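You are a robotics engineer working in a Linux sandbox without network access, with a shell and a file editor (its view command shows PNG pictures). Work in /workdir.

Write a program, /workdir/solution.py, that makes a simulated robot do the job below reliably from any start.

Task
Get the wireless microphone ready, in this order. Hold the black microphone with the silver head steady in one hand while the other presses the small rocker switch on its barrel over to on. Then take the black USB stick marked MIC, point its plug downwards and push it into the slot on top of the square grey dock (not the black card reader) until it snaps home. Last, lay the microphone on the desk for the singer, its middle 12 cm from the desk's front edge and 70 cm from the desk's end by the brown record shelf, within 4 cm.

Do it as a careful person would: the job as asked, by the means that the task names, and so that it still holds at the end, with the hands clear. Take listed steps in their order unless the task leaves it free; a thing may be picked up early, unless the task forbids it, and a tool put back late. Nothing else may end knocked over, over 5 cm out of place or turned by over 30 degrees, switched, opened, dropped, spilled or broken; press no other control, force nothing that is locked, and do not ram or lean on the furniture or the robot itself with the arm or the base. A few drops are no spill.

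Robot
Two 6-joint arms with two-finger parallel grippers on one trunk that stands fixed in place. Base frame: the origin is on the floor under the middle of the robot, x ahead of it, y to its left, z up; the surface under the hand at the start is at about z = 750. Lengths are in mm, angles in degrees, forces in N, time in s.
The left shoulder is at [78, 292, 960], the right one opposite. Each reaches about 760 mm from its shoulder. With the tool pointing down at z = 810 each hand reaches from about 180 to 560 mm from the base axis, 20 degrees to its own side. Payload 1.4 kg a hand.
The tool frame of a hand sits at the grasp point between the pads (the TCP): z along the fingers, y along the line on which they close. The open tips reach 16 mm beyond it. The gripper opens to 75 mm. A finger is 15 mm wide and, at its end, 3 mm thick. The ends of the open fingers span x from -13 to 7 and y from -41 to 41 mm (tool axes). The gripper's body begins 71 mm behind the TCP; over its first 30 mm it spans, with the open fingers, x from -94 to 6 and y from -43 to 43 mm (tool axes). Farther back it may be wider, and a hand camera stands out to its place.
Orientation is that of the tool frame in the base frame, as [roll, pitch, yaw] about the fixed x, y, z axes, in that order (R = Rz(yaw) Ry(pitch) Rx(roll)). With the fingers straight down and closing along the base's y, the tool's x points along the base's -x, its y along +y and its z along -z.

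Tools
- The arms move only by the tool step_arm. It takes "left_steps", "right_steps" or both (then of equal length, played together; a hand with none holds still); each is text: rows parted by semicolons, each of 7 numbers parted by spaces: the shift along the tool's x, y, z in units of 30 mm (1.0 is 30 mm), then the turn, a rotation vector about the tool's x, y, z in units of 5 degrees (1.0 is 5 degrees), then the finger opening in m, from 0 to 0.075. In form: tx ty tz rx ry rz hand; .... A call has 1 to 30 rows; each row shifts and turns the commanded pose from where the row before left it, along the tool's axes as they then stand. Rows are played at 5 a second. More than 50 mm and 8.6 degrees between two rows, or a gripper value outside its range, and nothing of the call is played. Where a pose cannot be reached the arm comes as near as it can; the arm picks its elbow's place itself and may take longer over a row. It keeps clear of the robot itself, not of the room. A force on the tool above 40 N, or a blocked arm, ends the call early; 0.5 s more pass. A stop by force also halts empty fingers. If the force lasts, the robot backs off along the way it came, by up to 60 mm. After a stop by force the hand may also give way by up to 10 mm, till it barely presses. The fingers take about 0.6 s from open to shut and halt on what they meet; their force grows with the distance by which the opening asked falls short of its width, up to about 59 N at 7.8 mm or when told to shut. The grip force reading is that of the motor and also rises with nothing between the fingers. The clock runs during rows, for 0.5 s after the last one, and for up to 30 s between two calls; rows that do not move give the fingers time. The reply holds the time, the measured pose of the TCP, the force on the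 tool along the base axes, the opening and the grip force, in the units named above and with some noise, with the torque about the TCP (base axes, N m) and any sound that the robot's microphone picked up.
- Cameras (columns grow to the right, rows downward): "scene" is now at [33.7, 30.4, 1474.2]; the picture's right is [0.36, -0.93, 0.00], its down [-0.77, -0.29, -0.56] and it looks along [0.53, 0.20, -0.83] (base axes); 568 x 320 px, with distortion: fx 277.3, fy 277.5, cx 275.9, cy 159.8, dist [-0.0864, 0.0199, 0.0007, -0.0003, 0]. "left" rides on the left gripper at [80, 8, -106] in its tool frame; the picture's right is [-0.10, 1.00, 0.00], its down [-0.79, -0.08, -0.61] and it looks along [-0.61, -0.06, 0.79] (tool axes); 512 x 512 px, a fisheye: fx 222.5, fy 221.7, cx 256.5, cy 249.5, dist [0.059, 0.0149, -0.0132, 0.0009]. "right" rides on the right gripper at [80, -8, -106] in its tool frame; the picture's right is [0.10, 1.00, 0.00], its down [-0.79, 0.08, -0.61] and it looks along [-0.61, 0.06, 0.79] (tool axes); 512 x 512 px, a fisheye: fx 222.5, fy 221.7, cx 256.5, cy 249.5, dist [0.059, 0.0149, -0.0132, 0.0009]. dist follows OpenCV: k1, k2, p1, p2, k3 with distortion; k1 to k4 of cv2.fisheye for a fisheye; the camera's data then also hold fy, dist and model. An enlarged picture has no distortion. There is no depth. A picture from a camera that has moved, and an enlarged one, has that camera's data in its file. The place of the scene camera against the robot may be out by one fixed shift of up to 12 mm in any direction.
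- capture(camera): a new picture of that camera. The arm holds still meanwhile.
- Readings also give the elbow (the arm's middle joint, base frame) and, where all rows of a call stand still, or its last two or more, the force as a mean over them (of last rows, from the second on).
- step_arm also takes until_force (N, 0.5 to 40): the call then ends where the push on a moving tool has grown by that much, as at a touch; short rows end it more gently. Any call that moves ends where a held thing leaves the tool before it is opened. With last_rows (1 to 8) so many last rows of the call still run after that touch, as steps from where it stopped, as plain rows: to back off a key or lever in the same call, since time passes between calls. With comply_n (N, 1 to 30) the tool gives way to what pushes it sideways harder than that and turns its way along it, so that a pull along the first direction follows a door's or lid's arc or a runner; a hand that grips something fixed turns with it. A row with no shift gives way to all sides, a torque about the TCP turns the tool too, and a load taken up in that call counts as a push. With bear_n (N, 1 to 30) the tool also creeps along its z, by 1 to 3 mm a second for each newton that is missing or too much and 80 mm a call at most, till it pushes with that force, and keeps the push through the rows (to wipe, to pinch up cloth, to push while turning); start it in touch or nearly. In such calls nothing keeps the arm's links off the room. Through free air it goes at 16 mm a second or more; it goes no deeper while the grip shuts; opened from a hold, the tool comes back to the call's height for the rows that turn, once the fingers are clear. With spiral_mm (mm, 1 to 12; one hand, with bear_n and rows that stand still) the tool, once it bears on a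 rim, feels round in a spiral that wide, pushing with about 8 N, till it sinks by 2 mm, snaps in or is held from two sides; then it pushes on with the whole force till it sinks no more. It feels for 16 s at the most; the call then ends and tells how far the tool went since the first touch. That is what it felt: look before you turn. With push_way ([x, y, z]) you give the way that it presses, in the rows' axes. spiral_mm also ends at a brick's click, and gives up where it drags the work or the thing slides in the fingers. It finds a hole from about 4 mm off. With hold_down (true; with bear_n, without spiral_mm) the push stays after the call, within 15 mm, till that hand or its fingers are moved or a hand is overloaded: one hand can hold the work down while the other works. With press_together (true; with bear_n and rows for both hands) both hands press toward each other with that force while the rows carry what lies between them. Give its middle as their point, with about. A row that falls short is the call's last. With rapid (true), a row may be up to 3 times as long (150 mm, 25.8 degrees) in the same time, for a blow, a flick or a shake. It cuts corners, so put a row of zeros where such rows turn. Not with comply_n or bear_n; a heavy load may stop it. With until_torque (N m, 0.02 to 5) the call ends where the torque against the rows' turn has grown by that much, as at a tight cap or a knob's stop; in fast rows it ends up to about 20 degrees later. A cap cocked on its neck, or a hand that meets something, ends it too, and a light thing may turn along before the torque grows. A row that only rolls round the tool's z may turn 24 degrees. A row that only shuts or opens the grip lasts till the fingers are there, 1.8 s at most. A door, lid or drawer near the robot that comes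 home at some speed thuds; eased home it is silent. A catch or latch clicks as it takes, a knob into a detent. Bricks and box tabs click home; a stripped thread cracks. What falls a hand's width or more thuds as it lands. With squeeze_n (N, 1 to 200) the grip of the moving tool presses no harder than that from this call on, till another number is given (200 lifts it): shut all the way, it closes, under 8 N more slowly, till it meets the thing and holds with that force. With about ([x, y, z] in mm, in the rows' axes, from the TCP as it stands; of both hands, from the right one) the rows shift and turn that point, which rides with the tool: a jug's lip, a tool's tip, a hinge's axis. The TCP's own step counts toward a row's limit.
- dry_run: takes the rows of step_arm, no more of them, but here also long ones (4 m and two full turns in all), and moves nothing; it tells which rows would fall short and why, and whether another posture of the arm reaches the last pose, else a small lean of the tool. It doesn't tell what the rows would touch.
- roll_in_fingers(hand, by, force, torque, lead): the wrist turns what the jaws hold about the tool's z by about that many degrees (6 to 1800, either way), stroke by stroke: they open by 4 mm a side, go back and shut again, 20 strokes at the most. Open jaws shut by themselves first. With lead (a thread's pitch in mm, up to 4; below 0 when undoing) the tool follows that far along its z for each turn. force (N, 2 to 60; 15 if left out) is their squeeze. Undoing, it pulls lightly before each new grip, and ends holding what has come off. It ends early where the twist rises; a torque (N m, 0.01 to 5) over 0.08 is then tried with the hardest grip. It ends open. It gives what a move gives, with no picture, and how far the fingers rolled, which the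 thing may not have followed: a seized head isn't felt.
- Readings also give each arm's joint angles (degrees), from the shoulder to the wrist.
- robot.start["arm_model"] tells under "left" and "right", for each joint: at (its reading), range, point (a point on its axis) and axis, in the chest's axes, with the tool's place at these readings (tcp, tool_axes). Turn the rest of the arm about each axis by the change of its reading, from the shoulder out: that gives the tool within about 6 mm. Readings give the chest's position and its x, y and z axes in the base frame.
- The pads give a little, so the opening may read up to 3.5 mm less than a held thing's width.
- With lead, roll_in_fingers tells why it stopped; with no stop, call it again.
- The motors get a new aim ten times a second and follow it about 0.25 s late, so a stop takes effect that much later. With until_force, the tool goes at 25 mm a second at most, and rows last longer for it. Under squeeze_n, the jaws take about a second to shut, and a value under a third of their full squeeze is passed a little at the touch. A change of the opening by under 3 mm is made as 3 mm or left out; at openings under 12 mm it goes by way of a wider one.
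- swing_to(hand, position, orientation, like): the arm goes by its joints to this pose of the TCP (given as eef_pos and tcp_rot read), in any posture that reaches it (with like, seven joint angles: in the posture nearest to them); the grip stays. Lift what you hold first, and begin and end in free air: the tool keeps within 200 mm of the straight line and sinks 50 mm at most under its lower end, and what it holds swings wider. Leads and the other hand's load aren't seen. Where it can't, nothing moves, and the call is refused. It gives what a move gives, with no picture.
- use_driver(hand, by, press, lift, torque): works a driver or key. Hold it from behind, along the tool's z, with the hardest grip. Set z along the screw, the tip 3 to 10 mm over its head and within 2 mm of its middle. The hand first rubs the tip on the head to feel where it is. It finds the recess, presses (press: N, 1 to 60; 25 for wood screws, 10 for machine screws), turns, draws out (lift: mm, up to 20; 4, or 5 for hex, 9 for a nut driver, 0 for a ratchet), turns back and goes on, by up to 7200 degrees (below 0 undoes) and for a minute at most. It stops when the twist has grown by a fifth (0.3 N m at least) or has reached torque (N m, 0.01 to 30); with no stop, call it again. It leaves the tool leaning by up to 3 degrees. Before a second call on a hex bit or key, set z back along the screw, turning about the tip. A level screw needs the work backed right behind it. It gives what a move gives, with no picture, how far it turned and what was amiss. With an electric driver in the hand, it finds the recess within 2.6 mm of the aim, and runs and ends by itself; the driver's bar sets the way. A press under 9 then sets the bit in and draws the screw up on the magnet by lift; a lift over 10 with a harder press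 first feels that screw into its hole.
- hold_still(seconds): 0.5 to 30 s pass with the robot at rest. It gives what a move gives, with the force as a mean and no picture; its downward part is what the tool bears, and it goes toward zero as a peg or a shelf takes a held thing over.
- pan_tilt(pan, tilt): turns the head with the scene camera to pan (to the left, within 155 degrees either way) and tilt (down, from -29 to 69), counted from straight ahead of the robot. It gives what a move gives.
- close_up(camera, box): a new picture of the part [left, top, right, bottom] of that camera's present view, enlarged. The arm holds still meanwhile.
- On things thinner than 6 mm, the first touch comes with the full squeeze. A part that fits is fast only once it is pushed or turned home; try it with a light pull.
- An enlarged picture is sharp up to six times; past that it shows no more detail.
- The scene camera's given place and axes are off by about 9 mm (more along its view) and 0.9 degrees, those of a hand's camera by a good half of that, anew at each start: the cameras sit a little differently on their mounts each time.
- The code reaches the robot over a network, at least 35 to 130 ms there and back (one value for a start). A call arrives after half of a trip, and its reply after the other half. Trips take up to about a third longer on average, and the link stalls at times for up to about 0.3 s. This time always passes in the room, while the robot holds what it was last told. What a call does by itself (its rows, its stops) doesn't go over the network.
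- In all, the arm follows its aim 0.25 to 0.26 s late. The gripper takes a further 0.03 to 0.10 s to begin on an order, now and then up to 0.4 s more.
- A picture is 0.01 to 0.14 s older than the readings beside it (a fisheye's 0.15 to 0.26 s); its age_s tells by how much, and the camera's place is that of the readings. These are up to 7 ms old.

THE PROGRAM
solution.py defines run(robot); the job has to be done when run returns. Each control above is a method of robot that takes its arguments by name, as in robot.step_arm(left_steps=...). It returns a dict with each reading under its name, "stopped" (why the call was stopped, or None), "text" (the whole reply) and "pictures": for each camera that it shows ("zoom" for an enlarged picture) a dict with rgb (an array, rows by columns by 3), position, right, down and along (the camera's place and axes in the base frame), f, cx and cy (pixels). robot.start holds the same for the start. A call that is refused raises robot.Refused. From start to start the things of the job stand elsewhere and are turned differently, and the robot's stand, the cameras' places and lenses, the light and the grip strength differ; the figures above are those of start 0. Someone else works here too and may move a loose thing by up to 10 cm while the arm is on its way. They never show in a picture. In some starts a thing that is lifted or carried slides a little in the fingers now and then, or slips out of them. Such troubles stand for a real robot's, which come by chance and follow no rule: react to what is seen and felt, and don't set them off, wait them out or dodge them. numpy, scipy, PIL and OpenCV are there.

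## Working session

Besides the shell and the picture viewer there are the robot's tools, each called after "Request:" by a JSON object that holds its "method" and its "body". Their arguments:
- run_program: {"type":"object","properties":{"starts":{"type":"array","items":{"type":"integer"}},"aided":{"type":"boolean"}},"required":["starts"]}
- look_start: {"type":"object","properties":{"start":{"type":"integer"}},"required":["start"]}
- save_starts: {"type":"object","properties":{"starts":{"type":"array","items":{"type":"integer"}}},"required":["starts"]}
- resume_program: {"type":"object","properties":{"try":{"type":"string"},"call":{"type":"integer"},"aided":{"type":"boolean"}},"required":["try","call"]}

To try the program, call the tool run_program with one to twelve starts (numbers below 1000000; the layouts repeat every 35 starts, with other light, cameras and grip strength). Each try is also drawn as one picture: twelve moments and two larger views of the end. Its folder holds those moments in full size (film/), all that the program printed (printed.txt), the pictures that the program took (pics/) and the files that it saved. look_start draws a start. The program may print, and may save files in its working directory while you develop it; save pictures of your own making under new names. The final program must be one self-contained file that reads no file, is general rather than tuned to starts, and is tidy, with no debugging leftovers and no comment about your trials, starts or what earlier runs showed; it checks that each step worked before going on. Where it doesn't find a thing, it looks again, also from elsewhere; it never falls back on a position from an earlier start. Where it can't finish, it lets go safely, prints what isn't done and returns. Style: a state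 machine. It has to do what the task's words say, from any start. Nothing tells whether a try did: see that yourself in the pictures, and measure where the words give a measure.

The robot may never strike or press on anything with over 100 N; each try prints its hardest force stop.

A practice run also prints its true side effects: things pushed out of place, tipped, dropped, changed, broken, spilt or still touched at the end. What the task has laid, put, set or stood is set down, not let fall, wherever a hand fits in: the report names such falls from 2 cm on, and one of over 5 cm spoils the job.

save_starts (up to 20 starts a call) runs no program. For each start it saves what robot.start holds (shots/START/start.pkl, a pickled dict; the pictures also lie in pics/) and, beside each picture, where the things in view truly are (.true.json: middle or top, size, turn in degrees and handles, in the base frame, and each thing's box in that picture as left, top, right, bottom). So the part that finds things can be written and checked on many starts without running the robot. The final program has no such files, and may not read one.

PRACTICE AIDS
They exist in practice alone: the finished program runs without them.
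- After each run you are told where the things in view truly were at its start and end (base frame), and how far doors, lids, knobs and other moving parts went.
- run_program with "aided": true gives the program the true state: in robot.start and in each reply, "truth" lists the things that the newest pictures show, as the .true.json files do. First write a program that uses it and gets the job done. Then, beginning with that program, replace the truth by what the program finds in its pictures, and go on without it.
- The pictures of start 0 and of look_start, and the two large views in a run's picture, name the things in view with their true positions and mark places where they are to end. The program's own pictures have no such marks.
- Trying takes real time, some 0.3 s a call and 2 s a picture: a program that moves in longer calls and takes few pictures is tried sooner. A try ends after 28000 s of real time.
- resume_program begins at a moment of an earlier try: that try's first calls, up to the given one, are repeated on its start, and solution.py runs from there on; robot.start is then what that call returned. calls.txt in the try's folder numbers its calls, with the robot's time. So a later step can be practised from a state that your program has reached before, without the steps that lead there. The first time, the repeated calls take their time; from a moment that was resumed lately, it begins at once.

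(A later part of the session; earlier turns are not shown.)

Request:
{"method": "run_program", "body": {"starts": [160,161,162,163,164,165,166,167,168,169,177,193]}}

```text
start 160: the program ran to its end; ended at 449 s after 252 calls; force stops 0; side effects: none; picture: runs/093_start160/film.png
truly, at the start (base frame, mm): wireless microphone middle [522.0, 30.0, 772.0], turned -135.0 degrees; usb dock middle [570.0, -195.0, 766.0], turned 29.0 degrees; microphone receiver middle [410.0, -85.0, 754.0], turned -135.0 degrees; reader cord middle [555.0, -125.0, 758.0]
truly, at the end (base frame, mm): wireless microphone middle [364.0, -149.0, 772.0], turned -136.0 degrees; microphone switch middle [359.0, -126.0, 787.0], turned to 10.0 degrees (shut -10.0, open 10.0); usb dock middle [573.0, -195.0, 766.0], turned 28.0 degrees; desk front top [138.0, -421.0, 750.0], turned -135.0 degrees; volume slider middle [338.0, -518.0, 813.0], slid to 22.0 (shut 0.0, open 44.0); first octave d key middle [305.0, -568.0, 799.0], turned to -0.0 degrees (shut 0.0, open 3.0); first octave e key middle [286.0, -586.0, 799.0], turned to -0.0 degrees (shut 0.0, open 3.0); first octave c key middle [322.0, -548.0, 799.0], turned to -0.0 degrees (shut 0.0, open 3.0); first octave f key middle [272.0, -599.0, 799.0], turned to -0.0 degrees (shut 0.0, open 3.0); first octave g key middle [255.0, -618.0, 799.0], turned to -0.0 degrees (shut 0.0, open 3.0); first octave d sharp key middle [318.0, -600.0, 804.0], turned to -0.0 degrees (shut 0.0, open 3.0); first octave c sharp key middle [338.0, -579.0, 804.0], turned to -0.0 degrees (shut 0.0, open 3.0); first octave f sharp key middle [289.0, -630.0, 804.0], turned to -0.0 degrees (shut 0.0, open 3.0); first octave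 a key middle [237.0, -637.0, 799.0], turned to -0.0 degrees (shut 0.0, open 3.0); modulation wheel middle [361.0, -495.0, 790.0], turned to -0.0 degrees (shut 0.0, open 80.0); first octave g sharp key middle [270.0, -650.0, 804.0], turned to -0.0 degrees (shut 0.0, open 3.0)
truly, parts that move: volume slider slides from 0 (shut) to 44 (open) mm: 22 at the start, 22 to 22 on the way, 22 at the end; first octave d key turns from 0 (shut) to 3 (open) degrees: -0 at the start, -0 to -0 on the way, -0 at the end; first octave e key turns from 0 (shut) to 3 (open) degrees: -0 at the start, -0 to -0 on the way, -0 at the end; first octave c key turns from 0 (shut) to 3 (open) degrees: -0 at the start, -0 to -0 on the way, -0 at the end; first octave f key turns from 0 (shut) to 3 (open) degrees: -0 at the start, -0 to -0 on the way, -0 at the end; first octave g key turns from 0 (shut) to 3 (open) degrees: -0 at the start, -0 to -0 on the way, -0 at the end; first octave d sharp key turns from 0 (shut) to 3 (open) degrees: -0 at the start, -0 to -0 on the way, -0 at the end; first octave c sharp key turns from 0 (shut) to 3 (open) degrees: -0 at the start, -0 to -0 on the way, -0 at the end
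done: switch the microphone on
done: plug the MIC stick into the dock
done: lay the microphone at the singer's place

start 161: the program ran to its end; ended at 437 s after 259 calls; force stops 0; side effects: none; picture: runs/093_start161/film.png
truly, at the start (base frame, mm): wireless microphone middle [487.0, 137.0, 772.0], turned -135.0 degrees; microphone switch middle [481.0, 159.0, 787.0], turned to -10.0 degrees (shut -10.0, open 10.0); usb dock middle [531.0, -66.0, 764.0], turned -152.0 degrees; pitch wheel middle [347.0, -368.0, 790.0], turned to -0.0 degrees (shut -40.0, open 40.0); octave down button middle [390.0, -409.0, 807.0], slid to -0.0 (shut 0.0, open 2.0); modulation wheel middle [326.0, -389.0, 790.0], turned to -0.0 degrees (shut 0.0, open 80.0); octave up button middle [369.0, -431.0, 807.0], slid to -0.0 (shut 0.0, open 2.0); volume slider middle [303.0, -412.0, 813.0], slid to 22.0 (shut 0.0, open 44.0); midi keyboard power switch middle [347.0, -454.0, 808.0], turned to 10.0 degrees (shut -10.0, open 10.0); usb stick middle [526.0, -316.0, 754.0], turned -73.0 degrees; usb stick middle [510.0, -204.0, 754.0], turned -65.0 degrees; usb stick middle [546.0, -270.0, 754.0], turned -35.0 degrees; first octave c key middle [287.0, -442.0, 799.0], turned to -0.0 degrees (shut 0.0, open 3.0); usb stick middle [550.0, -224.0, 754.0], turned -57.0 degrees; first octave c sharp key middle [302.0, -473.0, 804.0], turned to -0.0 degrees (shut 0.0, open 3.0); first octave d key middle [270.0, -462.0, 799.0], turned to -0.0 degrees (shut 0.0, open 3.0)
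truly, at the end (base frame, mm): wireless microphone middle [331.0, -51.0, 772.0], turned -153.0 degrees; usb dock middle [529.0, -62.0, 764.0], turned -154.0 degrees; first octave f sharp key middle [253.0, -524.0, 804.0], turned to -0.0 degrees (shut 0.0, open 3.0); first octave g sharp key middle [234.0, -544.0, 804.0], turned to -0.0 degrees (shut 0.0, open 3.0); first octave f key middle [236.0, -493.0, 799.0], turned to -0.0 degrees (shut 0.0, open 3.0); first octave g key middle [220.0, -512.0, 799.0], turned to -0.0 degrees (shut 0.0, open 3.0); first octave d sharp key middle [282.0, -494.0, 804.0], turned to -0.0 degrees (shut 0.0, open 3.0); first octave e key middle [251.0, -480.0, 799.0], turned to -0.0 degrees (shut 0.0, open 3.0); first octave a key middle [202.0, -531.0, 799.0], turned to -0.0 degrees (shut 0.0, open 3.0); first octave a sharp key middle [215.0, -564.0, 804.0], turned to -0.0 degrees (shut 0.0, open 3.0); first octave d key middle [270.0, -462.0, 799.0], turned to -0.0 degrees (shut 0.0, open 3.0); first octave b key middle [183.0, -548.0, 799.0], turned to -0.0 degrees (shut 0.0, open 3.0); first octave c sharp key middle [302.0, -473.0, 804.0], turned to -0.0 degrees (shut 0.0, open 3.0); second octave c key middle [171.0, -563.0, 799.0], turned to -0.0 degrees (shut 0.0, open 3.0); first octave c key middle [287.0, -442.0, 799.0], turned to -0.0 degrees (shut 0.0, open 3.0); volume slider middle [303.0, -412.0, 813.0], slid to 22.0 (shut 0.0, open 44.0)
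truly, parts that move: microphone switch turns from -10 (shut) to 10 (open) degrees: -10 at the start, -10 to 10 on the way, 10 at the end; pitch wheel turns from -40 (shut) to 40 (open) degrees: -0 at the start, -0 to -0 on the way, -0 at the end; octave down button slides from 0 (shut) to 2 (open) mm: -0 at the start, -0 to -0 on the way, -0 at the end; modulation wheel turns from 0 (shut) to 80 (open) degrees: -0 at the start, -0 to -0 on the way, -0 at the end; octave up button slides from 0 (shut) to 2 (open) mm: -0 at the start, -0 to -0 on the way, -0 at the end; volume slider slides from 0 (shut) to 44 (open) mm: 22 at the start, 22 to 22 on the way, 22 at the end; midi keyboard power switch turns from -10 (shut) to 10 (open) degrees: 10 at the start, 10 to 10 on the way, 10 at the end; first octave c key turns from 0 (shut) to 3 (open) degrees: -0 at the start, -0 to -0 on the way, -0 at the end
take_mic: a move fell short: stopped in row 6 (left hand): the held thing left the tool; the commanded pose is now the measured one
done: switch the microphone on
done: plug the MIC stick into the dock
done: lay the microphone at the singer's place

start 162: the program ran to its end; ended at 401 s after 236 calls; force stops 0; side effects: none; picture: runs/093_start162/film.png
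truly, at the start (base frame, mm): wireless microphone middle [487.0, 137.0, 772.0], turned -135.0 degrees; microphone switch middle [481.0, 159.0, 787.0], turned to -10.0 degrees (shut -10.0, open 10.0); usb dock middle [530.0, -35.0, 766.0], turned 159.0 degrees; pitch wheel middle [347.0, -368.0, 790.0], turned to -0.0 degrees (shut -40.0, open 40.0); octave down button middle [390.0, -409.0, 807.0], slid to -0.0 (shut 0.0, open 2.0); modulation wheel middle [326.0, -389.0, 790.0], turned to -0.0 degrees (shut 0.0, open 80.0); octave up button middle [369.0, -431.0, 807.0], slid to -0.0 (shut 0.0, open 2.0); volume slider middle [303.0, -412.0, 813.0], slid to 22.0 (shut 0.0, open 44.0); midi keyboard power switch middle [347.0, -454.0, 808.0], turned to 10.0 degrees (shut -10.0, open 10.0); usb stick middle [526.0, -316.0, 754.0], turned -73.0 degrees; usb stick middle [510.0, -204.0, 754.0], turned -65.0 degrees; usb stick middle [546.0, -270.0, 754.0], turned -35.0 degrees; first octave c key middle [287.0, -442.0, 799.0], turned to -0.0 degrees (shut 0.0, open 3.0); usb stick middle [550.0, -224.0, 754.0], turned -57.0 degrees; first octave c sharp key middle [302.0, -473.0, 804.0], turned to -0.0 degrees (shut 0.0, open 3.0); first octave d key middle [270.0, -462.0, 799.0], turned to -0.0 degrees (shut 0.0, open 3.0)
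truly, at the end (base frame, mm): wireless microphone middle [335.0, -47.0, 772.0], turned -137.0 degrees; microphone switch middle [330.0, -25.0, 787.0], turned to 10.0 degrees (shut -10.0, open 10.0); usb dock middle [529.0, -45.0, 766.0], turned 160.0 degrees; first octave f sharp key middle [253.0, -524.0, 804.0], turned to -0.0 degrees (shut 0.0, open 3.0); first octave g sharp key middle [234.0, -544.0, 804.0], turned to -0.0 degrees (shut 0.0, open 3.0); first octave g key middle [220.0, -512.0, 799.0], turned to -0.0 degrees (shut 0.0, open 3.0); first octave f key middle [236.0, -493.0, 799.0], turned to -0.0 degrees (shut 0.0, open 3.0); first octave a key middle [202.0, -531.0, 799.0], turned to -0.0 degrees (shut 0.0, open 3.0); first octave e key middle [251.0, -480.0, 799.0], turned to -0.0 degrees (shut 0.0, open 3.0); first octave d sharp key middle [282.0, -494.0, 804.0], turned to -0.0 degrees (shut 0.0, open 3.0); first octave a sharp key middle [215.0, -564.0, 804.0], turned to -0.0 degrees (shut 0.0, open 3.0); first octave b key middle [183.0, -548.0, 799.0], turned to -0.0 degrees (shut 0.0, open 3.0); first octave d key middle [270.0, -462.0, 799.0], turned to -0.0 degrees (shut 0.0, open 3.0); first octave c sharp key middle [302.0, -473.0, 804.0], turned to -0.0 degrees (shut 0.0, open 3.0); second octave c key middle [171.0, -563.0, 799.0], turned to -0.0 degrees (shut 0.0, open 3.0); second octave c sharp key middle [186.0, -594.0, 804.0], turned to -0.0 degrees (shut 0.0, open 3.0)
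truly, parts that move: microphone switch turns from -10 (shut) to 10 (open) degrees: -10 at the start, -10 to 10 on the way, 10 at the end; pitch wheel turns from -40 (shut) to 40 (open) degrees: -0 at the start, -0 to -0 on the way, -0 at the end; octave down button slides from 0 (shut) to 2 (open) mm: -0 at the start, -0 to -0 on the way, -0 at the end; modulation wheel turns from 0 (shut) to 80 (open) degrees: -0 at the start, -0 to -0 on the way, -0 at the end; octave up button slides from 0 (shut) to 2 (open) mm: -0 at the start, -0 to -0 on the way, -0 at the end; volume slider slides from 0 (shut) to 44 (open) mm: 22 at the start, 22 to 22 on the way, 22 at the end; midi keyboard power switch turns from -10 (shut) to 10 (open) degrees: 10 at the start, 10 to 10 on the way, 10 at the end; first octave c key turns from 0 (shut) to 3 (open) degrees: -0 at the start, -0 to -0 on the way, -0 at the end
done: switch the microphone on
done: plug the MIC stick into the dock
done: lay the microphone at the singer's place

start 163: the program ran to its end; ended at 381 s after 213 calls; force stops 0; side effects: none; picture: runs/093_start163/film.png
truly, at the start (base frame, mm): wireless microphone middle [557.0, 66.0, 772.0], turned -135.0 degrees; usb dock middle [609.0, -98.0, 767.0], turned 170.0 degrees; desk front top [173.0, -385.0, 750.0], turned -135.0 degrees; microphone receiver middle [445.0, -49.0, 754.0], turned -135.0 degrees; pitch wheel middle [417.0, -438.0, 790.0], turned to -0.0 degrees (shut -40.0, open 40.0); volume slider middle [374.0, -482.0, 813.0], slid to 22.0 (shut 0.0, open 44.0); modulation wheel middle [396.0, -460.0, 790.0], turned to -0.0 degrees (shut 0.0, open 80.0)
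truly, at the end (base frame, mm): wireless microphone middle [399.0, -122.0, 772.0], turned -136.0 degrees; microphone switch middle [394.0, -99.0, 787.0], turned to 10.0 degrees (shut -10.0, open 10.0); usb dock middle [605.0, -107.0, 766.0], turned 169.0 degrees; desk front top [173.0, -385.0, 750.0], turned -135.0 degrees; first octave f key middle [307.0, -563.0, 799.0], turned to -0.0 degrees (shut 0.0, open 3.0); first octave g key middle [291.0, -583.0, 799.0], turned to -0.0 degrees (shut 0.0, open 3.0); first octave e key middle [322.0, -550.0, 799.0], turned to -0.0 degrees (shut 0.0, open 3.0); first octave a key middle [273.0, -601.0, 799.0], turned to -0.0 degrees (shut 0.0, open 3.0); first octave d key middle [341.0, -532.0, 799.0], turned to -0.0 degrees (shut 0.0, open 3.0); first octave b key middle [254.0, -619.0, 799.0], turned to -0.0 degrees (shut 0.0, open 3.0); first octave f sharp key middle [324.0, -595.0, 804.0], turned to -0.0 degrees (shut 0.0, open 3.0); volume slider middle [374.0, -482.0, 813.0], slid to 22.0 (shut 0.0, open 44.0); first octave g sharp key middle [305.0, -615.0, 804.0], turned to -0.0 degrees (shut 0.0, open 3.0); second octave c key middle [242.0, -634.0, 799.0], turned to -0.0 degrees (shut 0.0, open 3.0); first octave c key middle [358.0, -513.0, 799.0], turned to -0.0 degrees (shut 0.0, open 3.0); first octave d sharp key middle [353.0, -564.0, 804.0], turned to -0.0 degrees (shut 0.0, open 3.0)
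truly, parts that move: pitch wheel turns from -40 (shut) to 40 (open) degrees: -0 at the start, -0 to -0 on the way, -0 at the end; volume slider slides from 0 (shut) to 44 (open) mm: 22 at the start, 22 to 22 on the way, 22 at the end; modulation wheel turns from 0 (shut) to 80 (open) degrees: -0 at the start, -0 to -0 on the way, -0 at the end; first octave f key turns from 0 (shut) to 3 (open) degrees: -0 at the start, -0 to -0 on the way, -0 at the end; first octave g key turns from 0 (shut) to 3 (open) degrees: -0 at the start, -0 to -0 on the way, -0 at the end; first octave e key turns from 0 (shut) to 3 (open) degrees: -0 at the start, -0 to -0 on the way, -0 at the end; first octave a key turns from 0 (shut) to 3 (open) degrees: -0 at the start, -0 to -0 on the way, -0 at the end; first octave d key turns from 0 (shut) to 3 (open) degrees: -0 at the start, -0 to -0 on the way, -0 at the end
done: switch the microphone on
done: plug the MIC stick into the dock
done: lay the microphone at the singer's place

start 164: the program ran to its end; ended at 334 s after 199 calls; force stops 0; side effects: none; picture: runs/093_start164/film.png
truly, at the start (base frame, mm): wireless microphone middle [522.0, 101.0, 772.0], turned -135.0 degrees; microphone switch middle [516.0, 124.0, 787.0], turned to -10.0 degrees (shut -10.0, open 10.0); usb dock middle [578.0, -81.0, 764.0], turned -47.0 degrees; pitch wheel middle [382.0, -403.0, 790.0], turned to -0.0 degrees (shut -40.0, open 40.0); modulation wheel middle [361.0, -425.0, 790.0], turned to -0.0 degrees (shut 0.0, open 80.0); octave down button middle [425.0, -445.0, 807.0], slid to -0.0 (shut 0.0, open 2.0); volume slider middle [338.0, -447.0, 813.0], slid to 22.0 (shut 0.0, open 44.0); octave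 up button middle [405.0, -466.0, 807.0], slid to -0.0 (shut 0.0, open 2.0); usb stick middle [545.0, -240.0, 754.0], turned -65.0 degrees; midi keyboard power switch middle [382.0, -489.0, 808.0], turned to 10.0 degrees (shut -10.0, open 10.0); first octave c key middle [322.0, -477.0, 799.0], turned to -0.0 degrees (shut 0.0, open 3.0); usb stick middle [561.0, -351.0, 754.0], turned -73.0 degrees; usb stick middle [582.0, -306.0, 754.0], turned -35.0 degrees; usb stick middle [585.0, -259.0, 754.0], turned -57.0 degrees; first octave c sharp key middle [338.0, -508.0, 804.0], turned to -0.0 degrees (shut 0.0, open 3.0); first octave d key middle [305.0, -497.0, 799.0], turned to -0.0 degrees (shut 0.0, open 3.0)
truly, at the end (base frame, mm): wireless microphone middle [362.0, -94.0, 772.0], turned -136.0 degrees; microphone switch middle [357.0, -72.0, 787.0], turned to 10.0 degrees (shut -10.0, open 10.0); usb dock middle [578.0, -83.0, 764.0], turned -46.0 degrees; first octave f key middle [272.0, -528.0, 799.0], turned to -0.0 degrees (shut 0.0, open 3.0); first octave g key middle [255.0, -547.0, 799.0], turned to -0.0 degrees (shut 0.0, open 3.0); first octave e key middle [286.0, -515.0, 799.0], turned to -0.0 degrees (shut 0.0, open 3.0); first octave a key middle [237.0, -566.0, 799.0], turned to -0.0 degrees (shut 0.0, open 3.0); first octave f sharp key middle [289.0, -559.0, 804.0], turned to -0.0 degrees (shut 0.0, open 3.0); first octave g sharp key middle [270.0, -579.0, 804.0], turned to -0.0 degrees (shut 0.0, open 3.0); first octave d key middle [305.0, -497.0, 799.0], turned to -0.0 degrees (shut 0.0, open 3.0); first octave d sharp key middle [318.0, -529.0, 804.0], turned to -0.0 degrees (shut 0.0, open 3.0); first octave b key middle [219.0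, -584.0, 799.0], turned to -0.0 degrees (shut 0.0, open 3.0); first octave a sharp key middle [251.0, -599.0, 804.0], turned to -0.0 degrees (shut 0.0, open 3.0); volume slider middle [338.0, -447.0, 813.0], slid to 22.0 (shut 0.0, open 44.0); first octave c key middle [322.0, -477.0, 799.0], turned to -0.0 degrees (shut 0.0, open 3.0); first octave c sharp key middle [338.0, -508.0, 804.0], turned to -0.0 degrees (shut 0.0, open 3.0)
truly, parts that move: microphone switch turns from -10 (shut) to 10 (open) degrees: -10 at the start, -10 to 10 on the way, 10 at the end; pitch wheel turns from -40 (shut) to 40 (open) degrees: -0 at the start, -0 to -0 on the way, -0 at the end; modulation wheel turns from 0 (shut) to 80 (open) degrees: -0 at the start, -0 to -0 on the way, -0 at the end; octave down button slides from 0 (shut) to 2 (open) mm: -0 at the start, -0 to -0 on the way, -0 at the end; volume slider slides from 0 (shut) to 44 (open) mm: 22 at the start, 22 to 22 on the way, 22 at the end; octave up button slides from 0 (shut) to 2 (open) mm: -0 at the start, -0 to -0 on the way, -0 at the end; midi keyboard power switch turns from -10 (shut) to 10 (open) degrees: 10 at the start, 10 to 10 on the way, 10 at the end; first octave c key turns from 0 (shut) to 3 (open) degrees: -0 at the start, -0 to -0 on the way, -0 at the end
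done: switch the microphone on
done: plug the MIC stick into the dock
done: lay the microphone at the singer's place

start 165: the program ran to its end; ended at 632 s after 392 calls; force stops 0; side effects: none; picture: runs/093_start165/film.png
truly, at the start (base frame, mm): wireless microphone middle [522.0, 101.0, 772.0], turned -135.0 degrees; microphone switch middle [516.0, 124.0, 787.0], turned to -10.0 degrees (shut -10.0, open 10.0); usb dock middle [559.0, -120.0, 764.0], turned -33.0 degrees; pitch wheel middle [382.0, -403.0, 790.0], turned to -0.0 degrees (shut -40.0, open 40.0); modulation wheel middle [361.0, -425.0, 790.0], turned to -0.0 degrees (shut 0.0, open 80.0); octave down button middle [425.0, -445.0, 807.0], slid to -0.0 (shut 0.0, open 2.0); volume slider middle [338.0, -447.0, 813.0], slid to 22.0 (shut 0.0, open 44.0); octave up button middle [405.0, -466.0, 807.0], slid to -0.0 (shut 0.0, open 2.0); usb stick middle [545.0, -240.0, 754.0], turned -65.0 degrees; midi keyboard power switch middle [382.0, -489.0, 808.0], turned to 10.0 degrees (shut -10.0, open 10.0); first octave c key middle [322.0, -477.0, 799.0], turned to -0.0 degrees (shut 0.0, open 3.0); usb stick middle [561.0, -351.0, 754.0], turned -73.0 degrees; usb stick middle [582.0, -306.0, 754.0], turned -35.0 degrees; usb stick middle [585.0, -259.0, 754.0], turned -57.0 degrees; first octave c sharp key middle [338.0, -508.0, 804.0], turned to -0.0 degrees (shut 0.0, open 3.0); first octave d key middle [305.0, -497.0, 799.0], turned to -0.0 degrees (shut 0.0, open 3.0)
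truly, at the end (base frame, mm): wireless microphone middle [364.0, -91.0, 772.0], turned -129.0 degrees; microphone switch middle [356.0, -69.0, 787.0], turned to 10.0 degrees (shut -10.0, open 10.0); usb dock middle [547.0, -113.0, 764.0], turned -34.0 degrees; first octave f key middle [272.0, -528.0, 799.0], turned to -0.0 degrees (shut 0.0, open 3.0); first octave e key middle [286.0, -515.0, 799.0], turned to -0.0 degrees (shut 0.0, open 3.0); first octave g key middle [255.0, -547.0, 799.0], turned to -0.0 degrees (shut 0.0, open 3.0); first octave d key middle [305.0, -497.0, 799.0], turned to -0.0 degrees (shut 0.0, open 3.0); first octave f sharp key middle [289.0, -559.0, 804.0], turned to -0.0 degrees (shut 0.0, open 3.0); first octave a key middle [237.0, -566.0, 799.0], turned to -0.0 degrees (shut 0.0, open 3.0); first octave d sharp key middle [318.0, -529.0, 804.0], turned to -0.0 degrees (shut 0.0, open 3.0); volume slider middle [338.0, -447.0, 813.0], slid to 22.0 (shut 0.0, open 44.0); first octave g sharp key middle [270.0, -579.0, 804.0], turned to -0.0 degrees (shut 0.0, open 3.0); first octave c key middle [322.0, -477.0, 799.0], turned to -0.0 degrees (shut 0.0, open 3.0); first octave c sharp key middle [338.0, -508.0, 804.0], turned to -0.0 degrees (shut 0.0, open 3.0); first octave b key middle [219.0, -584.0, 799.0], turned to -0.0 degrees (shut 0.0, open 3.0); first octave a sharp key middle [251.0, -599.0, 804.0], turned to -0.0 degrees (shut 0.0, open 3.0)
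truly, parts that move: microphone switch turns from -10 (shut) to 10 (open) degrees: -10 at the start, -10 to 10 on the way, 10 at the end; pitch wheel turns from -40 (shut) to 40 (open) degrees: -0 at the start, -0 to -0 on the way, -0 at the end; modulation wheel turns from 0 (shut) to 80 (open) degrees: -0 at the start, -0 to -0 on the way, -0 at the end; octave down button slides from 0 (shut) to 2 (open) mm: -0 at the start, -0 to -0 on the way, -0 at the end; volume slider slides from 0 (shut) to 44 (open) mm: 22 at the start, 22 to 22 on the way, 22 at the end; octave up button slides from 0 (shut) to 2 (open) mm: -0 at the start, -0 to -0 on the way, -0 at the end; midi keyboard power switch turns from -10 (shut) to 10 (open) degrees: 10 at the start, 10 to 10 on the way, 10 at the end; first octave c key turns from 0 (shut) to 3 (open) degrees: -0 at the start, -0 to -0 on the way, -0 at the end
hand_over: the hands do not see each other
done: switch the microphone on
done: plug the MIC stick into the dock
done: lay the microphone at the singer's place

start 166: the program ran to its end; ended at 341 s after 199 calls; force stops 0; side effects: none; picture: runs/093_start166/film.png
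truly, at the start (base frame, mm): wireless microphone middle [487.0, 137.0, 772.0], turned -135.0 degrees; microphone switch middle [481.0, 159.0, 787.0], turned to -10.0 degrees (shut -10.0, open 10.0); usb dock middle [545.0, -50.0, 764.0], turned -102.0 degrees; pitch wheel middle [347.0, -368.0, 790.0], turned to -0.0 degrees (shut -40.0, open 40.0); octave down button middle [390.0, -409.0, 807.0], slid to -0.0 (shut 0.0, open 2.0); modulation wheel middle [326.0, -389.0, 790.0], turned to -0.0 degrees (shut 0.0, open 80.0); octave up button middle [369.0, -431.0, 807.0], slid to -0.0 (shut 0.0, open 2.0); volume slider middle [303.0, -412.0, 813.0], slid to 22.0 (shut 0.0, open 44.0); midi keyboard power switch middle [347.0, -454.0, 808.0], turned to 10.0 degrees (shut -10.0, open 10.0); usb stick middle [526.0, -316.0, 754.0], turned -73.0 degrees; usb stick middle [510.0, -204.0, 754.0], turned -65.0 degrees; first octave c key middle [287.0, -442.0, 799.0], turned to -0.0 degrees (shut 0.0, open 3.0); usb stick middle [546.0, -270.0, 754.0], turned -35.0 degrees; first octave c sharp key middle [302.0, -473.0, 804.0], turned to -0.0 degrees (shut 0.0, open 3.0); usb stick middle [550.0, -224.0, 754.0], turned -57.0 degrees; first octave d key middle [270.0, -462.0, 799.0], turned to -0.0 degrees (shut 0.0, open 3.0)
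truly, at the end (base frame, mm): wireless microphone middle [335.0, -45.0, 772.0], turned -135.0 degrees; microphone switch middle [330.0, -22.0, 787.0], turned to 10.0 degrees (shut -10.0, open 10.0); usb dock middle [543.0, -53.0, 764.0], turned -102.0 degrees; first octave f sharp key middle [253.0, -524.0, 804.0], turned to -0.0 degrees (shut 0.0, open 3.0); first octave g sharp key middle [234.0, -544.0, 804.0], turned to -0.0 degrees (shut 0.0, open 3.0); first octave g key middle [220.0, -512.0, 799.0], turned to -0.0 degrees (shut 0.0, open 3.0); first octave f key middle [236.0, -493.0, 799.0], turned to -0.0 degrees (shut 0.0, open 3.0); first octave a sharp key middle [215.0, -564.0, 804.0], turned to -0.0 degrees (shut 0.0, open 3.0); first octave a key middle [202.0, -531.0, 799.0], turned to -0.0 degrees (shut 0.0, open 3.0); first octave d sharp key middle [282.0, -494.0, 804.0], turned to -0.0 degrees (shut 0.0, open 3.0); first octave e key middle [251.0, -480.0, 799.0], turned to -0.0 degrees (shut 0.0, open 3.0); first octave b key middle [183.0, -548.0, 799.0], turned to -0.0 degrees (shut 0.0, open 3.0); first octave d key middle [270.0, -462.0, 799.0], turned to -0.0 degrees (shut 0.0, open 3.0); first octave c sharp key middle [302.0, -473.0, 804.0], turned to -0.0 degrees (shut 0.0, open 3.0); second octave c key middle [171.0, -563.0, 799.0], turned to -0.0 degrees (shut 0.0, open 3.0); second octave c sharp key middle [186.0, -594.0, 804.0], turned to -0.0 degrees (shut 0.0, open 3.0)
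truly, parts that move: microphone switch turns from -10 (shut) to 10 (open) degrees: -10 at the start, -10 to 10 on the way, 10 at the end; pitch wheel turns from -40 (shut) to 40 (open) degrees: -0 at the start, -0 to -0 on the way, -0 at the end; octave down button slides from 0 (shut) to 2 (open) mm: -0 at the start, -0 to -0 on the way, -0 at the end; modulation wheel turns from 0 (shut) to 80 (open) degrees: -0 at the start, -0 to -0 on the way, -0 at the end; octave up button slides from 0 (shut) to 2 (open) mm: -0 at the start, -0 to -0 on the way, -0 at the end; volume slider slides from 0 (shut) to 44 (open) mm: 22 at the start, 22 to 22 on the way, 22 at the end; midi keyboard power switch turns from -10 (shut) to 10 (open) degrees: 10 at the start, 10 to 10 on the way, 10 at the end; first octave c key turns from 0 (shut) to 3 (open) degrees: -0 at the start, -0 to -0 on the way, -0 at the end
done: switch the microphone on
done: plug the MIC stick into the dock
done: lay the microphone at the singer's place

start 167: the program ran to its end; ended at 465 s after 275 calls; force stops 0; side effects: none; picture: runs/093_start167/film.png
truly, at the start (base frame, mm): wireless microphone middle [487.0, 137.0, 772.0], turned -135.0 degrees; microphone switch middle [481.0, 159.0, 787.0], turned to -10.0 degrees (shut -10.0, open 10.0); usb dock middle [523.0, -71.0, 764.0], turned -141.0 degrees; pitch wheel middle [347.0, -368.0, 790.0], turned to -0.0 degrees (shut -40.0, open 40.0); octave down button middle [390.0, -409.0, 807.0], slid to -0.0 (shut 0.0, open 2.0); modulation wheel middle [326.0, -389.0, 790.0], turned to -0.0 degrees (shut 0.0, open 80.0); octave up button middle [369.0, -431.0, 807.0], slid to -0.0 (shut 0.0, open 2.0);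 volume slider middle [303.0, -412.0, 813.0], slid to 22.0 (shut 0.0, open 44.0); usb stick middle [526.0, -316.0, 754.0], turned -73.0 degrees; midi keyboard power switch middle [347.0, -454.0, 808.0], turned to 10.0 degrees (shut -10.0, open 10.0); usb stick middle [510.0, -204.0, 754.0], turned -65.0 degrees; usb stick middle [546.0, -270.0, 754.0], turned -35.0 degrees; first octave c key middle [287.0, -442.0, 799.0], turned to -0.0 degrees (shut 0.0, open 3.0); usb stick middle [550.0, -224.0, 754.0], turned -57.0 degrees; first octave c sharp key middle [302.0, -473.0, 804.0], turned to -0.0 degrees (shut 0.0, open 3.0); first octave d key middle [270.0, -462.0, 799.0], turned to -0.0 degrees (shut 0.0, open 3.0)
truly, at the end (base frame, mm): wireless microphone middle [329.0, -53.0, 772.0], turned -136.0 degrees; microphone switch middle [324.0, -30.0, 787.0], turned to 10.0 degrees (shut -10.0, open 10.0); usb dock middle [517.0, -66.0, 764.0], turned -142.0 degrees; first octave f sharp key middle [253.0, -524.0, 804.0], turned to -0.0 degrees (shut 0.0, open 3.0); first octave d sharp key middle [282.0, -494.0, 804.0], turned to -0.0 degrees (shut 0.0, open 3.0); first octave f key middle [236.0, -493.0, 799.0], turned to -0.0 degrees (shut 0.0, open 3.0); first octave e key middle [251.0, -480.0, 799.0], turned to -0.0 degrees (shut 0.0, open 3.0); first octave g sharp key middle [234.0, -544.0, 804.0], turned to -0.0 degrees (shut 0.0, open 3.0); first octave g key middle [220.0, -512.0, 799.0], turned to -0.0 degrees (shut 0.0, open 3.0); first octave d key middle [270.0, -462.0, 799.0], turned to -0.0 degrees (shut 0.0, open 3.0); first octave c sharp key middle [302.0, -473.0, 804.0], turned to -0.0 degrees (shut 0.0, open 3.0); first octave a key middle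 [202.0, -531.0, 799.0], turned to -0.0 degrees (shut 0.0, open 3.0); first octave a sharp key middle [215.0, -564.0, 804.0], turned to -0.0 degrees (shut 0.0, open 3.0); volume slider middle [303.0, -412.0, 813.0], slid to 22.0 (shut 0.0, open 44.0); first octave c key middle [287.0, -442.0, 799.0], turned to -0.0 degrees (shut 0.0, open 3.0); first octave b key middle [183.0, -548.0, 799.0], turned to -0.0 degrees (shut 0.0, open 3.0)
truly, parts that move: microphone switch turns from -10 (shut) to 10 (open) degrees: -10 at the start, -10 to 10 on the way, 10 at the end; pitch wheel turns from -40 (shut) to 40 (open) degrees: -0 at the start, -0 to -0 on the way, -0 at the end; octave down button slides from 0 (shut) to 2 (open) mm: -0 at the start, -0 to -0 on the way, -0 at the end; modulation wheel turns from 0 (shut) to 80 (open) degrees: -0 at the start, -0 to -0 on the way, -0 at the end; octave up button slides from 0 (shut) to 2 (open) mm: -0 at the start, -0 to -0 on the way, -0 at the end; volume slider slides from 0 (shut) to 44 (open) mm: 22 at the start, 22 to 22 on the way, 22 at the end; midi keyboard power switch turns from -10 (shut) to 10 (open) degrees: 10 at the start, 10 to 10 on the way, 10 at the end; first octave c key turns from 0 (shut) to 3 (open) degrees: -0 at the start, -0 to -0 on the way, -0 at the end
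hand_over: the hands do not see each other
done: switch the microphone on
done: plug the MIC stick into the dock
done: lay the microphone at the singer's place

start 168: the program ran to its end; ended at 445 s after 264 calls; force stops 0; side effects: none; picture: runs/093_start168/film.png
truly, at the start (base frame, mm): wireless microphone middle [557.0, 137.0, 772.0], turned -135.0 degrees; microphone switch middle [552.0, 159.0, 787.0], turned to -10.0 degrees (shut -10.0, open 10.0); usb dock middle [598.0, -44.0, 764.0], turned -52.0 degrees; desk front top [173.0, -315.0, 750.0], turned -135.0 degrees; pitch wheel middle [417.0, -368.0, 790.0], turned to -0.0 degrees (shut -40.0, open 40.0); modulation wheel middle [396.0, -389.0, 790.0], turned to -0.0 degrees (shut 0.0, open 80.0); volume slider middle [374.0, -412.0, 813.0], slid to 22.0 (shut 0.0, open 44.0); octave down button middle [461.0, -409.0, 807.0], slid to -0.0 (shut 0.0, open 2.0); octave up button middle [440.0, -431.0, 807.0], slid to -0.0 (shut 0.0, open 2.0); first octave c key middle [358.0, -442.0, 799.0], turned to -0.0 degrees (shut 0.0, open 3.0); midi keyboard power switch middle [418.0, -454.0, 808.0], turned to 10.0 degrees (shut -10.0, open 10.0); first octave d key middle [341.0, -462.0, 799.0], turned to -0.0 degrees (shut 0.0, open 3.0); first octave c sharp key middle [373.0, -473.0, 804.0], turned to -0.0 degrees (shut 0.0, open 3.0); first octave e key middle [322.0, -480.0, 799.0], turned to -0.0 degrees (shut 0.0, open 3.0); first octave d sharp key middle [353.0, -494.0, 804.0], turned to -0.0 degrees (shut 0.0, open 3.0); first octave f key middle [307.0, -493.0, 799.0], turned to -0.0 degrees (shut 0.0, open 3.0)
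truly, at the end (base frame, mm): wireless microphone middle [408.0, -51.0, 772.0], turned -138.0 degrees; microphone switch middle [403.0, -28.0, 787.0], turned to 10.0 degrees (shut -10.0, open 10.0); usb dock middle [603.0, -47.0, 764.0], turned -50.0 degrees; desk front top [173.0, -315.0, 750.0], turned -135.0 degrees; first octave b key middle [254.0, -548.0, 799.0], turned to -0.0 degrees (shut 0.0, open 3.0); first octave a key middle [273.0, -531.0, 799.0], turned to -0.0 degrees (shut 0.0, open 3.0); second octave c key middle [242.0, -563.0, 799.0], turned to -0.0 degrees (shut 0.0, open 3.0); first octave a sharp key middle [286.0, -564.0, 804.0], turned to -0.0 degrees (shut 0.0, open 3.0); first octave g key middle [291.0, -512.0, 799.0], turned to -0.0 degrees (shut 0.0, open 3.0); first octave g sharp key middle [305.0, -544.0, 804.0], turned to -0.0 degrees (shut 0.0, open 3.0); second octave d key middle [224.0, -583.0, 799.0], turned to -0.0 degrees (shut 0.0, open 3.0); second octave c sharp key middle [257.0, -594.0, 804.0], turned to -0.0 degrees (shut 0.0, open 3.0); first octave f key middle [307.0, -493.0, 799.0], turned to -0.0 degrees (shut 0.0, open 3.0); first octave f sharp key middle [324.0, -524.0, 804.0], turned to -0.0 degrees (shut 0.0, open 3.0); second octave e key middle [205.0, -601.0, 799.0], turned to -0.0 degrees (shut 0.0, open 3.0); second octave d sharp key middle [237.0, -615.0, 804.0], turned to -0.0 degrees (shut 0.0, open 3.0)
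truly, parts that move: microphone switch turns from -10 (shut) to 10 (open) degrees: -10 at the start, -10 to 10 on the way, 10 at the end; pitch wheel turns from -40 (shut) to 40 (open) degrees: -0 at the start, -0 to -0 on the way, -0 at the end; modulation wheel turns from 0 (shut) to 80 (open) degrees: -0 at the start, -0 to -0 on the way, -0 at the end; volume slider slides from 0 (shut) to 44 (open) mm: 22 at the start, 22 to 22 on the way, 22 at the end; octave down button slides from 0 (shut) to 2 (open) mm: -0 at the start, -0 to -0 on the way, -0 at the end; octave up button slides from 0 (shut) to 2 (open) mm: -0 at the start, -0 to -0 on the way, -0 at the end; first octave c key turns from 0 (shut) to 3 (open) degrees: -0 at the start, -0 to -0 on the way, -0 at the end; midi keyboard power switch turns from -10 (shut) to 10 (open) degrees: 10 at the start, 10 to 10 on the way, 10 at the end
take_mic: a move fell short: stopped in row 6 (left hand): the held thing left the tool; the commanded pose is now the measured one
done: switch the microphone on
done: plug the MIC stick into the dock
done: lay the microphone at the singer's place

start 169: the program ran to its end; ended at 385 s after 224 calls; force stops 0; side effects: none; picture: runs/093_start169/film.png
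truly, at the start (base frame, mm): wireless microphone middle [557.0, 137.0, 772.0], turned -135.0 degrees; microphone switch middle [552.0, 159.0, 787.0], turned to -10.0 degrees (shut -10.0, open 10.0); usb dock middle [608.0, -56.0, 766.0], turned -43.0 degrees; desk front top [173.0, -315.0, 750.0], turned -135.0 degrees; pitch wheel middle [417.0, -368.0, 790.0], turned to -0.0 degrees (shut -40.0, open 40.0); modulation wheel middle [396.0, -389.0, 790.0], turned to -0.0 degrees (shut 0.0, open 80.0); volume slider middle [374.0, -412.0, 813.0], slid to 22.0 (shut 0.0, open 44.0); octave down button middle [461.0, -409.0, 807.0], slid to -0.0 (shut 0.0, open 2.0); octave up button middle [440.0, -431.0, 807.0], slid to -0.0 (shut 0.0, open 2.0); first octave c key middle [358.0, -442.0, 799.0], turned to -0.0 degrees (shut 0.0, open 3.0); midi keyboard power switch middle [418.0, -454.0, 808.0], turned to 10.0 degrees (shut -10.0, open 10.0); first octave d key middle [341.0, -462.0, 799.0], turned to -0.0 degrees (shut 0.0, open 3.0); first octave c sharp key middle [373.0, -473.0, 804.0], turned to -0.0 degrees (shut 0.0, open 3.0); first octave e key middle [322.0, -480.0, 799.0], turned to -0.0 degrees (shut 0.0, open 3.0); first octave d sharp key middle [353.0, -494.0, 804.0], turned to -0.0 degrees (shut 0.0, open 3.0); first octave f key middle [307.0, -493.0, 799.0], turned to -0.0 degrees (shut 0.0, open 3.0)
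truly, at the end (base frame, mm): wireless microphone middle [399.0, -46.0, 772.0], turned -133.0 degrees; microphone switch middle [392.0, -24.0, 787.0], turned to 10.0 degrees (shut -10.0, open 10.0); usb dock middle [606.0, -58.0, 764.0], turned -42.0 degrees; desk front top [173.0, -315.0, 750.0], turned -135.0 degrees; first octave a key middle [273.0, -531.0, 799.0], turned to -0.0 degrees (shut 0.0, open 3.0); first octave b key middle [254.0, -548.0, 799.0], turned to -0.0 degrees (shut 0.0, open 3.0); first octave g key middle [291.0, -512.0, 799.0], turned to -0.0 degrees (shut 0.0, open 3.0); second octave c key middle [242.0, -563.0, 799.0], turned to -0.0 degrees (shut 0.0, open 3.0); first octave a sharp key middle [286.0, -564.0, 804.0], turned to -0.0 degrees (shut 0.0, open 3.0); first octave g sharp key middle [305.0, -544.0, 804.0], turned to -0.0 degrees (shut 0.0, open 3.0); first octave f key middle [307.0, -493.0, 799.0], turned to -0.0 degrees (shut 0.0, open 3.0); second octave d key middle [224.0, -583.0, 799.0], turned to -0.0 degrees (shut 0.0, open 3.0); second octave c sharp key middle [257.0, -594.0, 804.0], turned to -0.0 degrees (shut 0.0, open 3.0); first octave f sharp key middle [324.0, -524.0, 804.0], turned to -0.0 degrees (shut 0.0, open 3.0); first octave e key middle [322.0, -480.0, 799.0], turned to -0.0 degrees (shut 0.0, open 3.0); second octave d sharp key middle [237.0, -615.0, 804.0], turned to -0.0 degrees (shut 0.0, open 3.0)
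truly, parts that move: microphone switch turns from -10 (shut) to 10 (open) degrees: -10 at the start, -10 to 10 on the way, 10 at the end; pitch wheel turns from -40 (shut) to 40 (open) degrees: -0 at the start, -0 to -0 on the way, -0 at the end; modulation wheel turns from 0 (shut) to 80 (open) degrees: -0 at the start, -0 to -0 on the way, -0 at the end; volume slider slides from 0 (shut) to 44 (open) mm: 22 at the start, 22 to 22 on the way, 22 at the end; octave down button slides from 0 (shut) to 2 (open) mm: -0 at the start, -0 to -0 on the way, -0 at the end; octave up button slides from 0 (shut) to 2 (open) mm: -0 at the start, -0 to -0 on the way, -0 at the end; first octave c key turns from 0 (shut) to 3 (open) degrees: -0 at the start, -0 to -0 on the way, -0 at the end; midi keyboard power switch turns from -10 (shut) to 10 (open) degrees: 10 at the start, 10 to 10 on the way, 10 at the end
done: switch the microphone on
done: plug the MIC stick into the dock
done: lay the microphone at the singer's place

start 177: the program ran to its end; ended at 368 s after 214 calls; force stops 0; side effects: none; picture: runs/093_start177/film.png
truly, at the start (base frame, mm): wireless microphone middle [522.0, 31.0, 772.0], turned -135.0 degrees; usb dock middle [673.0, -338.0, 766.0], turned 60.0 degrees; microphone receiver middle [410.0, -85.0, 754.0], turned -135.0 degrees; pitch wheel middle [382.0, -474.0, 790.0], turned to -0.0 degrees (shut -40.0, open 40.0); modulation wheel middle [361.0, -495.0, 790.0], turned to -0.0 degrees (shut 0.0, open 80.0); volume slider middle [338.0, -518.0, 813.0], slid to 22.0 (shut 0.0, open 44.0); usb stick middle [545.0, -310.0, 754.0], turned -65.0 degrees; octave down button middle [425.0, -515.0, 807.0],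 slid to -0.0 (shut 0.0, open 2.0); first octave c key middle [323.0, -548.0, 799.0], turned to -0.0 degrees (shut 0.0, open 3.0); octave up button middle [405.0, -537.0, 807.0], slid to -0.0 (shut 0.0, open 2.0); usb stick middle [604.0, -322.0, 755.0], turned -56.0 degrees; first octave d key middle [305.0, -568.0, 799.0], turned to -0.0 degrees (shut 0.0, open 3.0); midi keyboard power switch middle [382.0, -560.0, 808.0], turned to 10.0 degrees (shut -10.0, open 10.0)
truly, at the end (base frame, mm): wireless microphone middle [365.0, -152.0, 772.0], turned -138.0 degrees; microphone switch middle [360.0, -129.0, 787.0], turned to 10.0 degrees (shut -10.0, open 10.0); usb dock middle [677.0, -338.0, 766.0], turned 59.0 degrees; desk front top [138.0, -421.0, 750.0], turned -135.0 degrees; volume slider middle [338.0, -518.0, 813.0], slid to 22.0 (shut 0.0, open 44.0); first octave d key middle [305.0, -568.0, 799.0], turned to -0.0 degrees (shut 0.0, open 3.0); first octave c key middle [323.0, -548.0, 799.0], turned to -0.0 degrees (shut 0.0, open 3.0); first octave e key middle [286.0, -586.0, 799.0], turned to -0.0 degrees (shut 0.0, open 3.0); first octave f key middle [272.0, -599.0, 799.0], turned to -0.0 degrees (shut 0.0, open 3.0); first octave g key middle [255.0, -618.0, 799.0], turned to -0.0 degrees (shut 0.0, open 3.0); first octave c sharp key middle [338.0, -579.0, 804.0], turned to -0.0 degrees (shut 0.0, open 3.0); first octave d sharp key middle [318.0, -600.0, 804.0], turned to -0.0 degrees (shut 0.0, open 3.0); first octave f sharp key middle [289.0, -630.0, 804.0], turned to -0.0 degrees (shut 0.0, open 3.0); first octave a key middle [237.0, -637.0, 799.0], turned to -0.0 degrees (shut 0.0, open 3.0); modulation wheel middle [361.0, -495.0,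 790.0], turned to -0.0 degrees (shut 0.0, open 80.0); first octave g sharp key middle [270.0, -650.0, 804.0], turned to -0.0 degrees (shut 0.0, open 3.0)
truly, parts that move: pitch wheel turns from -40 (shut) to 40 (open) degrees: -0 at the start, -0 to -0 on the way, -0 at the end; modulation wheel turns from 0 (shut) to 80 (open) degrees: -0 at the start, -0 to -0 on the way, -0 at the end; volume slider slides from 0 (shut) to 44 (open) mm: 22 at the start, 22 to 22 on the way, 22 at the end; octave down button slides from 0 (shut) to 2 (open) mm: -0 at the start, -0 to -0 on the way, -0 at the end; first octave c key turns from 0 (shut) to 3 (open) degrees: -0 at the start, -0 to -0 on the way, -0 at the end; octave up button slides from 0 (shut) to 2 (open) mm: -0 at the start, -0 to -0 on the way, -0 at the end; first octave d key turns from 0 (shut) to 3 (open) degrees: -0 at the start, -0 to -0 on the way, -0 at the end; midi keyboard power switch turns from -10 (shut) to 10 (open) degrees: 10 at the start, 10 to 10 on the way, 10 at the end
NOT done: lay the blue stick back
take_mic: a move fell short: stopped in row 7 (left hand): the held thing left the tool; the commanded pose is now the measured one
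NOT done: lay the blue stick back
done: switch the microphone on
done: plug the MIC stick into the dock
done: lay the microphone at the singer's place

start 193: the program ran to its end; ended at 460 s after 255 calls; force stops 0; side effects: none; picture: runs/093_start193/film.png
truly, at the start (base frame, mm): wireless microphone middle [557.0, 137.0, 772.0], turned -135.0 degrees; microphone switch middle [552.0, 159.0, 787.0], turned to -10.0 degrees (shut -10.0, open 10.0); usb dock middle [605.0, -49.0, 764.0], turned -61.0 degrees; pitch wheel middle [417.0, -368.0, 790.0], turned to -0.0 degrees (shut -40.0, open 40.0); modulation wheel middle [396.0, -389.0, 790.0], turned to -0.0 degrees (shut 0.0, open 80.0); volume slider middle [374.0, -412.0, 813.0], slid to 22.0 (shut 0.0, open 44.0); octave down button middle [461.0, -409.0, 807.0], slid to -0.0 (shut 0.0, open 2.0); octave up button middle [440.0, -431.0, 807.0], slid to -0.0 (shut 0.0, open 2.0); first octave c key middle [358.0, -442.0, 799.0], turned to -0.0 degrees (shut 0.0, open 3.0); midi keyboard power switch middle [418.0, -454.0, 808.0], turned to 10.0 degrees (shut -10.0, open 10.0); first octave d key middle [341.0, -462.0, 799.0], turned to -0.0 degrees (shut 0.0, open 3.0); first octave c sharp key middle [373.0, -473.0, 804.0], turned to -0.0 degrees (shut 0.0, open 3.0); first octave e key middle [322.0, -480.0, 799.0], turned to -0.0 degrees (shut 0.0, open 3.0); first octave d sharp key middle [353.0, -494.0, 804.0], turned to -0.0 degrees (shut 0.0, open 3.0); first octave f key middle [307.0, -493.0, 799.0], turned to -0.0 degrees (shut 0.0, open 3.0); usb stick middle [597.0, -316.0, 754.0], turned -73.0 degrees
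truly, at the end (base frame, mm): wireless microphone middle [402.0, -52.0, 772.0], turned -134.0 degrees; microphone switch middle [396.0, -29.0, 788.0], turned to 10.0 degrees (shut -10.0, open 10.0); usb dock middle [607.0, -53.0, 764.0], turned -60.0 degrees; desk front top [173.0, -315.0, 750.0], turned -135.0 degrees; first octave a key middle [273.0, -531.0, 799.0], turned to -0.0 degrees (shut 0.0, open 3.0); first octave b key middle [254.0, -548.0, 799.0], turned to -0.0 degrees (shut 0.0, open 3.0); first octave g key middle [291.0, -512.0, 799.0], turned to -0.0 degrees (shut 0.0, open 3.0); second octave c key middle [242.0, -563.0, 799.0], turned to -0.0 degrees (shut 0.0, open 3.0); first octave a sharp key middle [286.0, -564.0, 804.0], turned to -0.0 degrees (shut 0.0, open 3.0); first octave g sharp key middle [305.0, -544.0, 804.0], turned to -0.0 degrees (shut 0.0, open 3.0); first octave f key middle [307.0, -493.0, 799.0], turned to -0.0 degrees (shut 0.0, open 3.0); second octave d key middle [224.0, -583.0, 799.0], turned to -0.0 degrees (shut 0.0, open 3.0); second octave c sharp key middle [257.0, -594.0, 804.0], turned to -0.0 degrees (shut 0.0, open 3.0); first octave f sharp key middle [324.0, -524.0, 804.0], turned to -0.0 degrees (shut 0.0, open 3.0); first octave e key middle [322.0, -480.0, 799.0], turned to -0.0 degrees (shut 0.0, open 3.0); second octave e key middle [205.0, -601.0, 799.0], turned to -0.0 degrees (shut 0.0, open 3.0)
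truly, parts that move: microphone switch turns from -10 (shut) to 10 (open) degrees: -10 at the start, -10 to 10 on the way, 10 at the end; pitch wheel turns from -40 (shut) to 40 (open) degrees: -0 at the start, -0 to -0 on the way, -0 at the end; modulation wheel turns from 0 (shut) to 80 (open) degrees: -0 at the start, -0 to -0 on the way, -0 at the end; volume slider slides from 0 (shut) to 44 (open) mm: 22 at the start, 22 to 22 on the way, 22 at the end; octave down button slides from 0 (shut) to 2 (open) mm: -0 at the start, -0 to -0 on the way, -0 at the end; octave up button slides from 0 (shut) to 2 (open) mm: -0 at the start, -0 to -0 on the way, -0 at the end; first octave c key turns from 0 (shut) to 3 (open) degrees: -0 at the start, -0 to -0 on the way, -0 at the end; midi keyboard power switch turns from -10 (shut) to 10 (open) degrees: 10 at the start, 10 to 10 on the way, 10 at the end
lay_mic: a move fell short: stopped in row 6 (left hand): the held thing left the tool; the commanded pose is now the measured one
done: switch the microphone on
done: plug the MIC stick into the dock
done: lay the microphone at the singer's place
```

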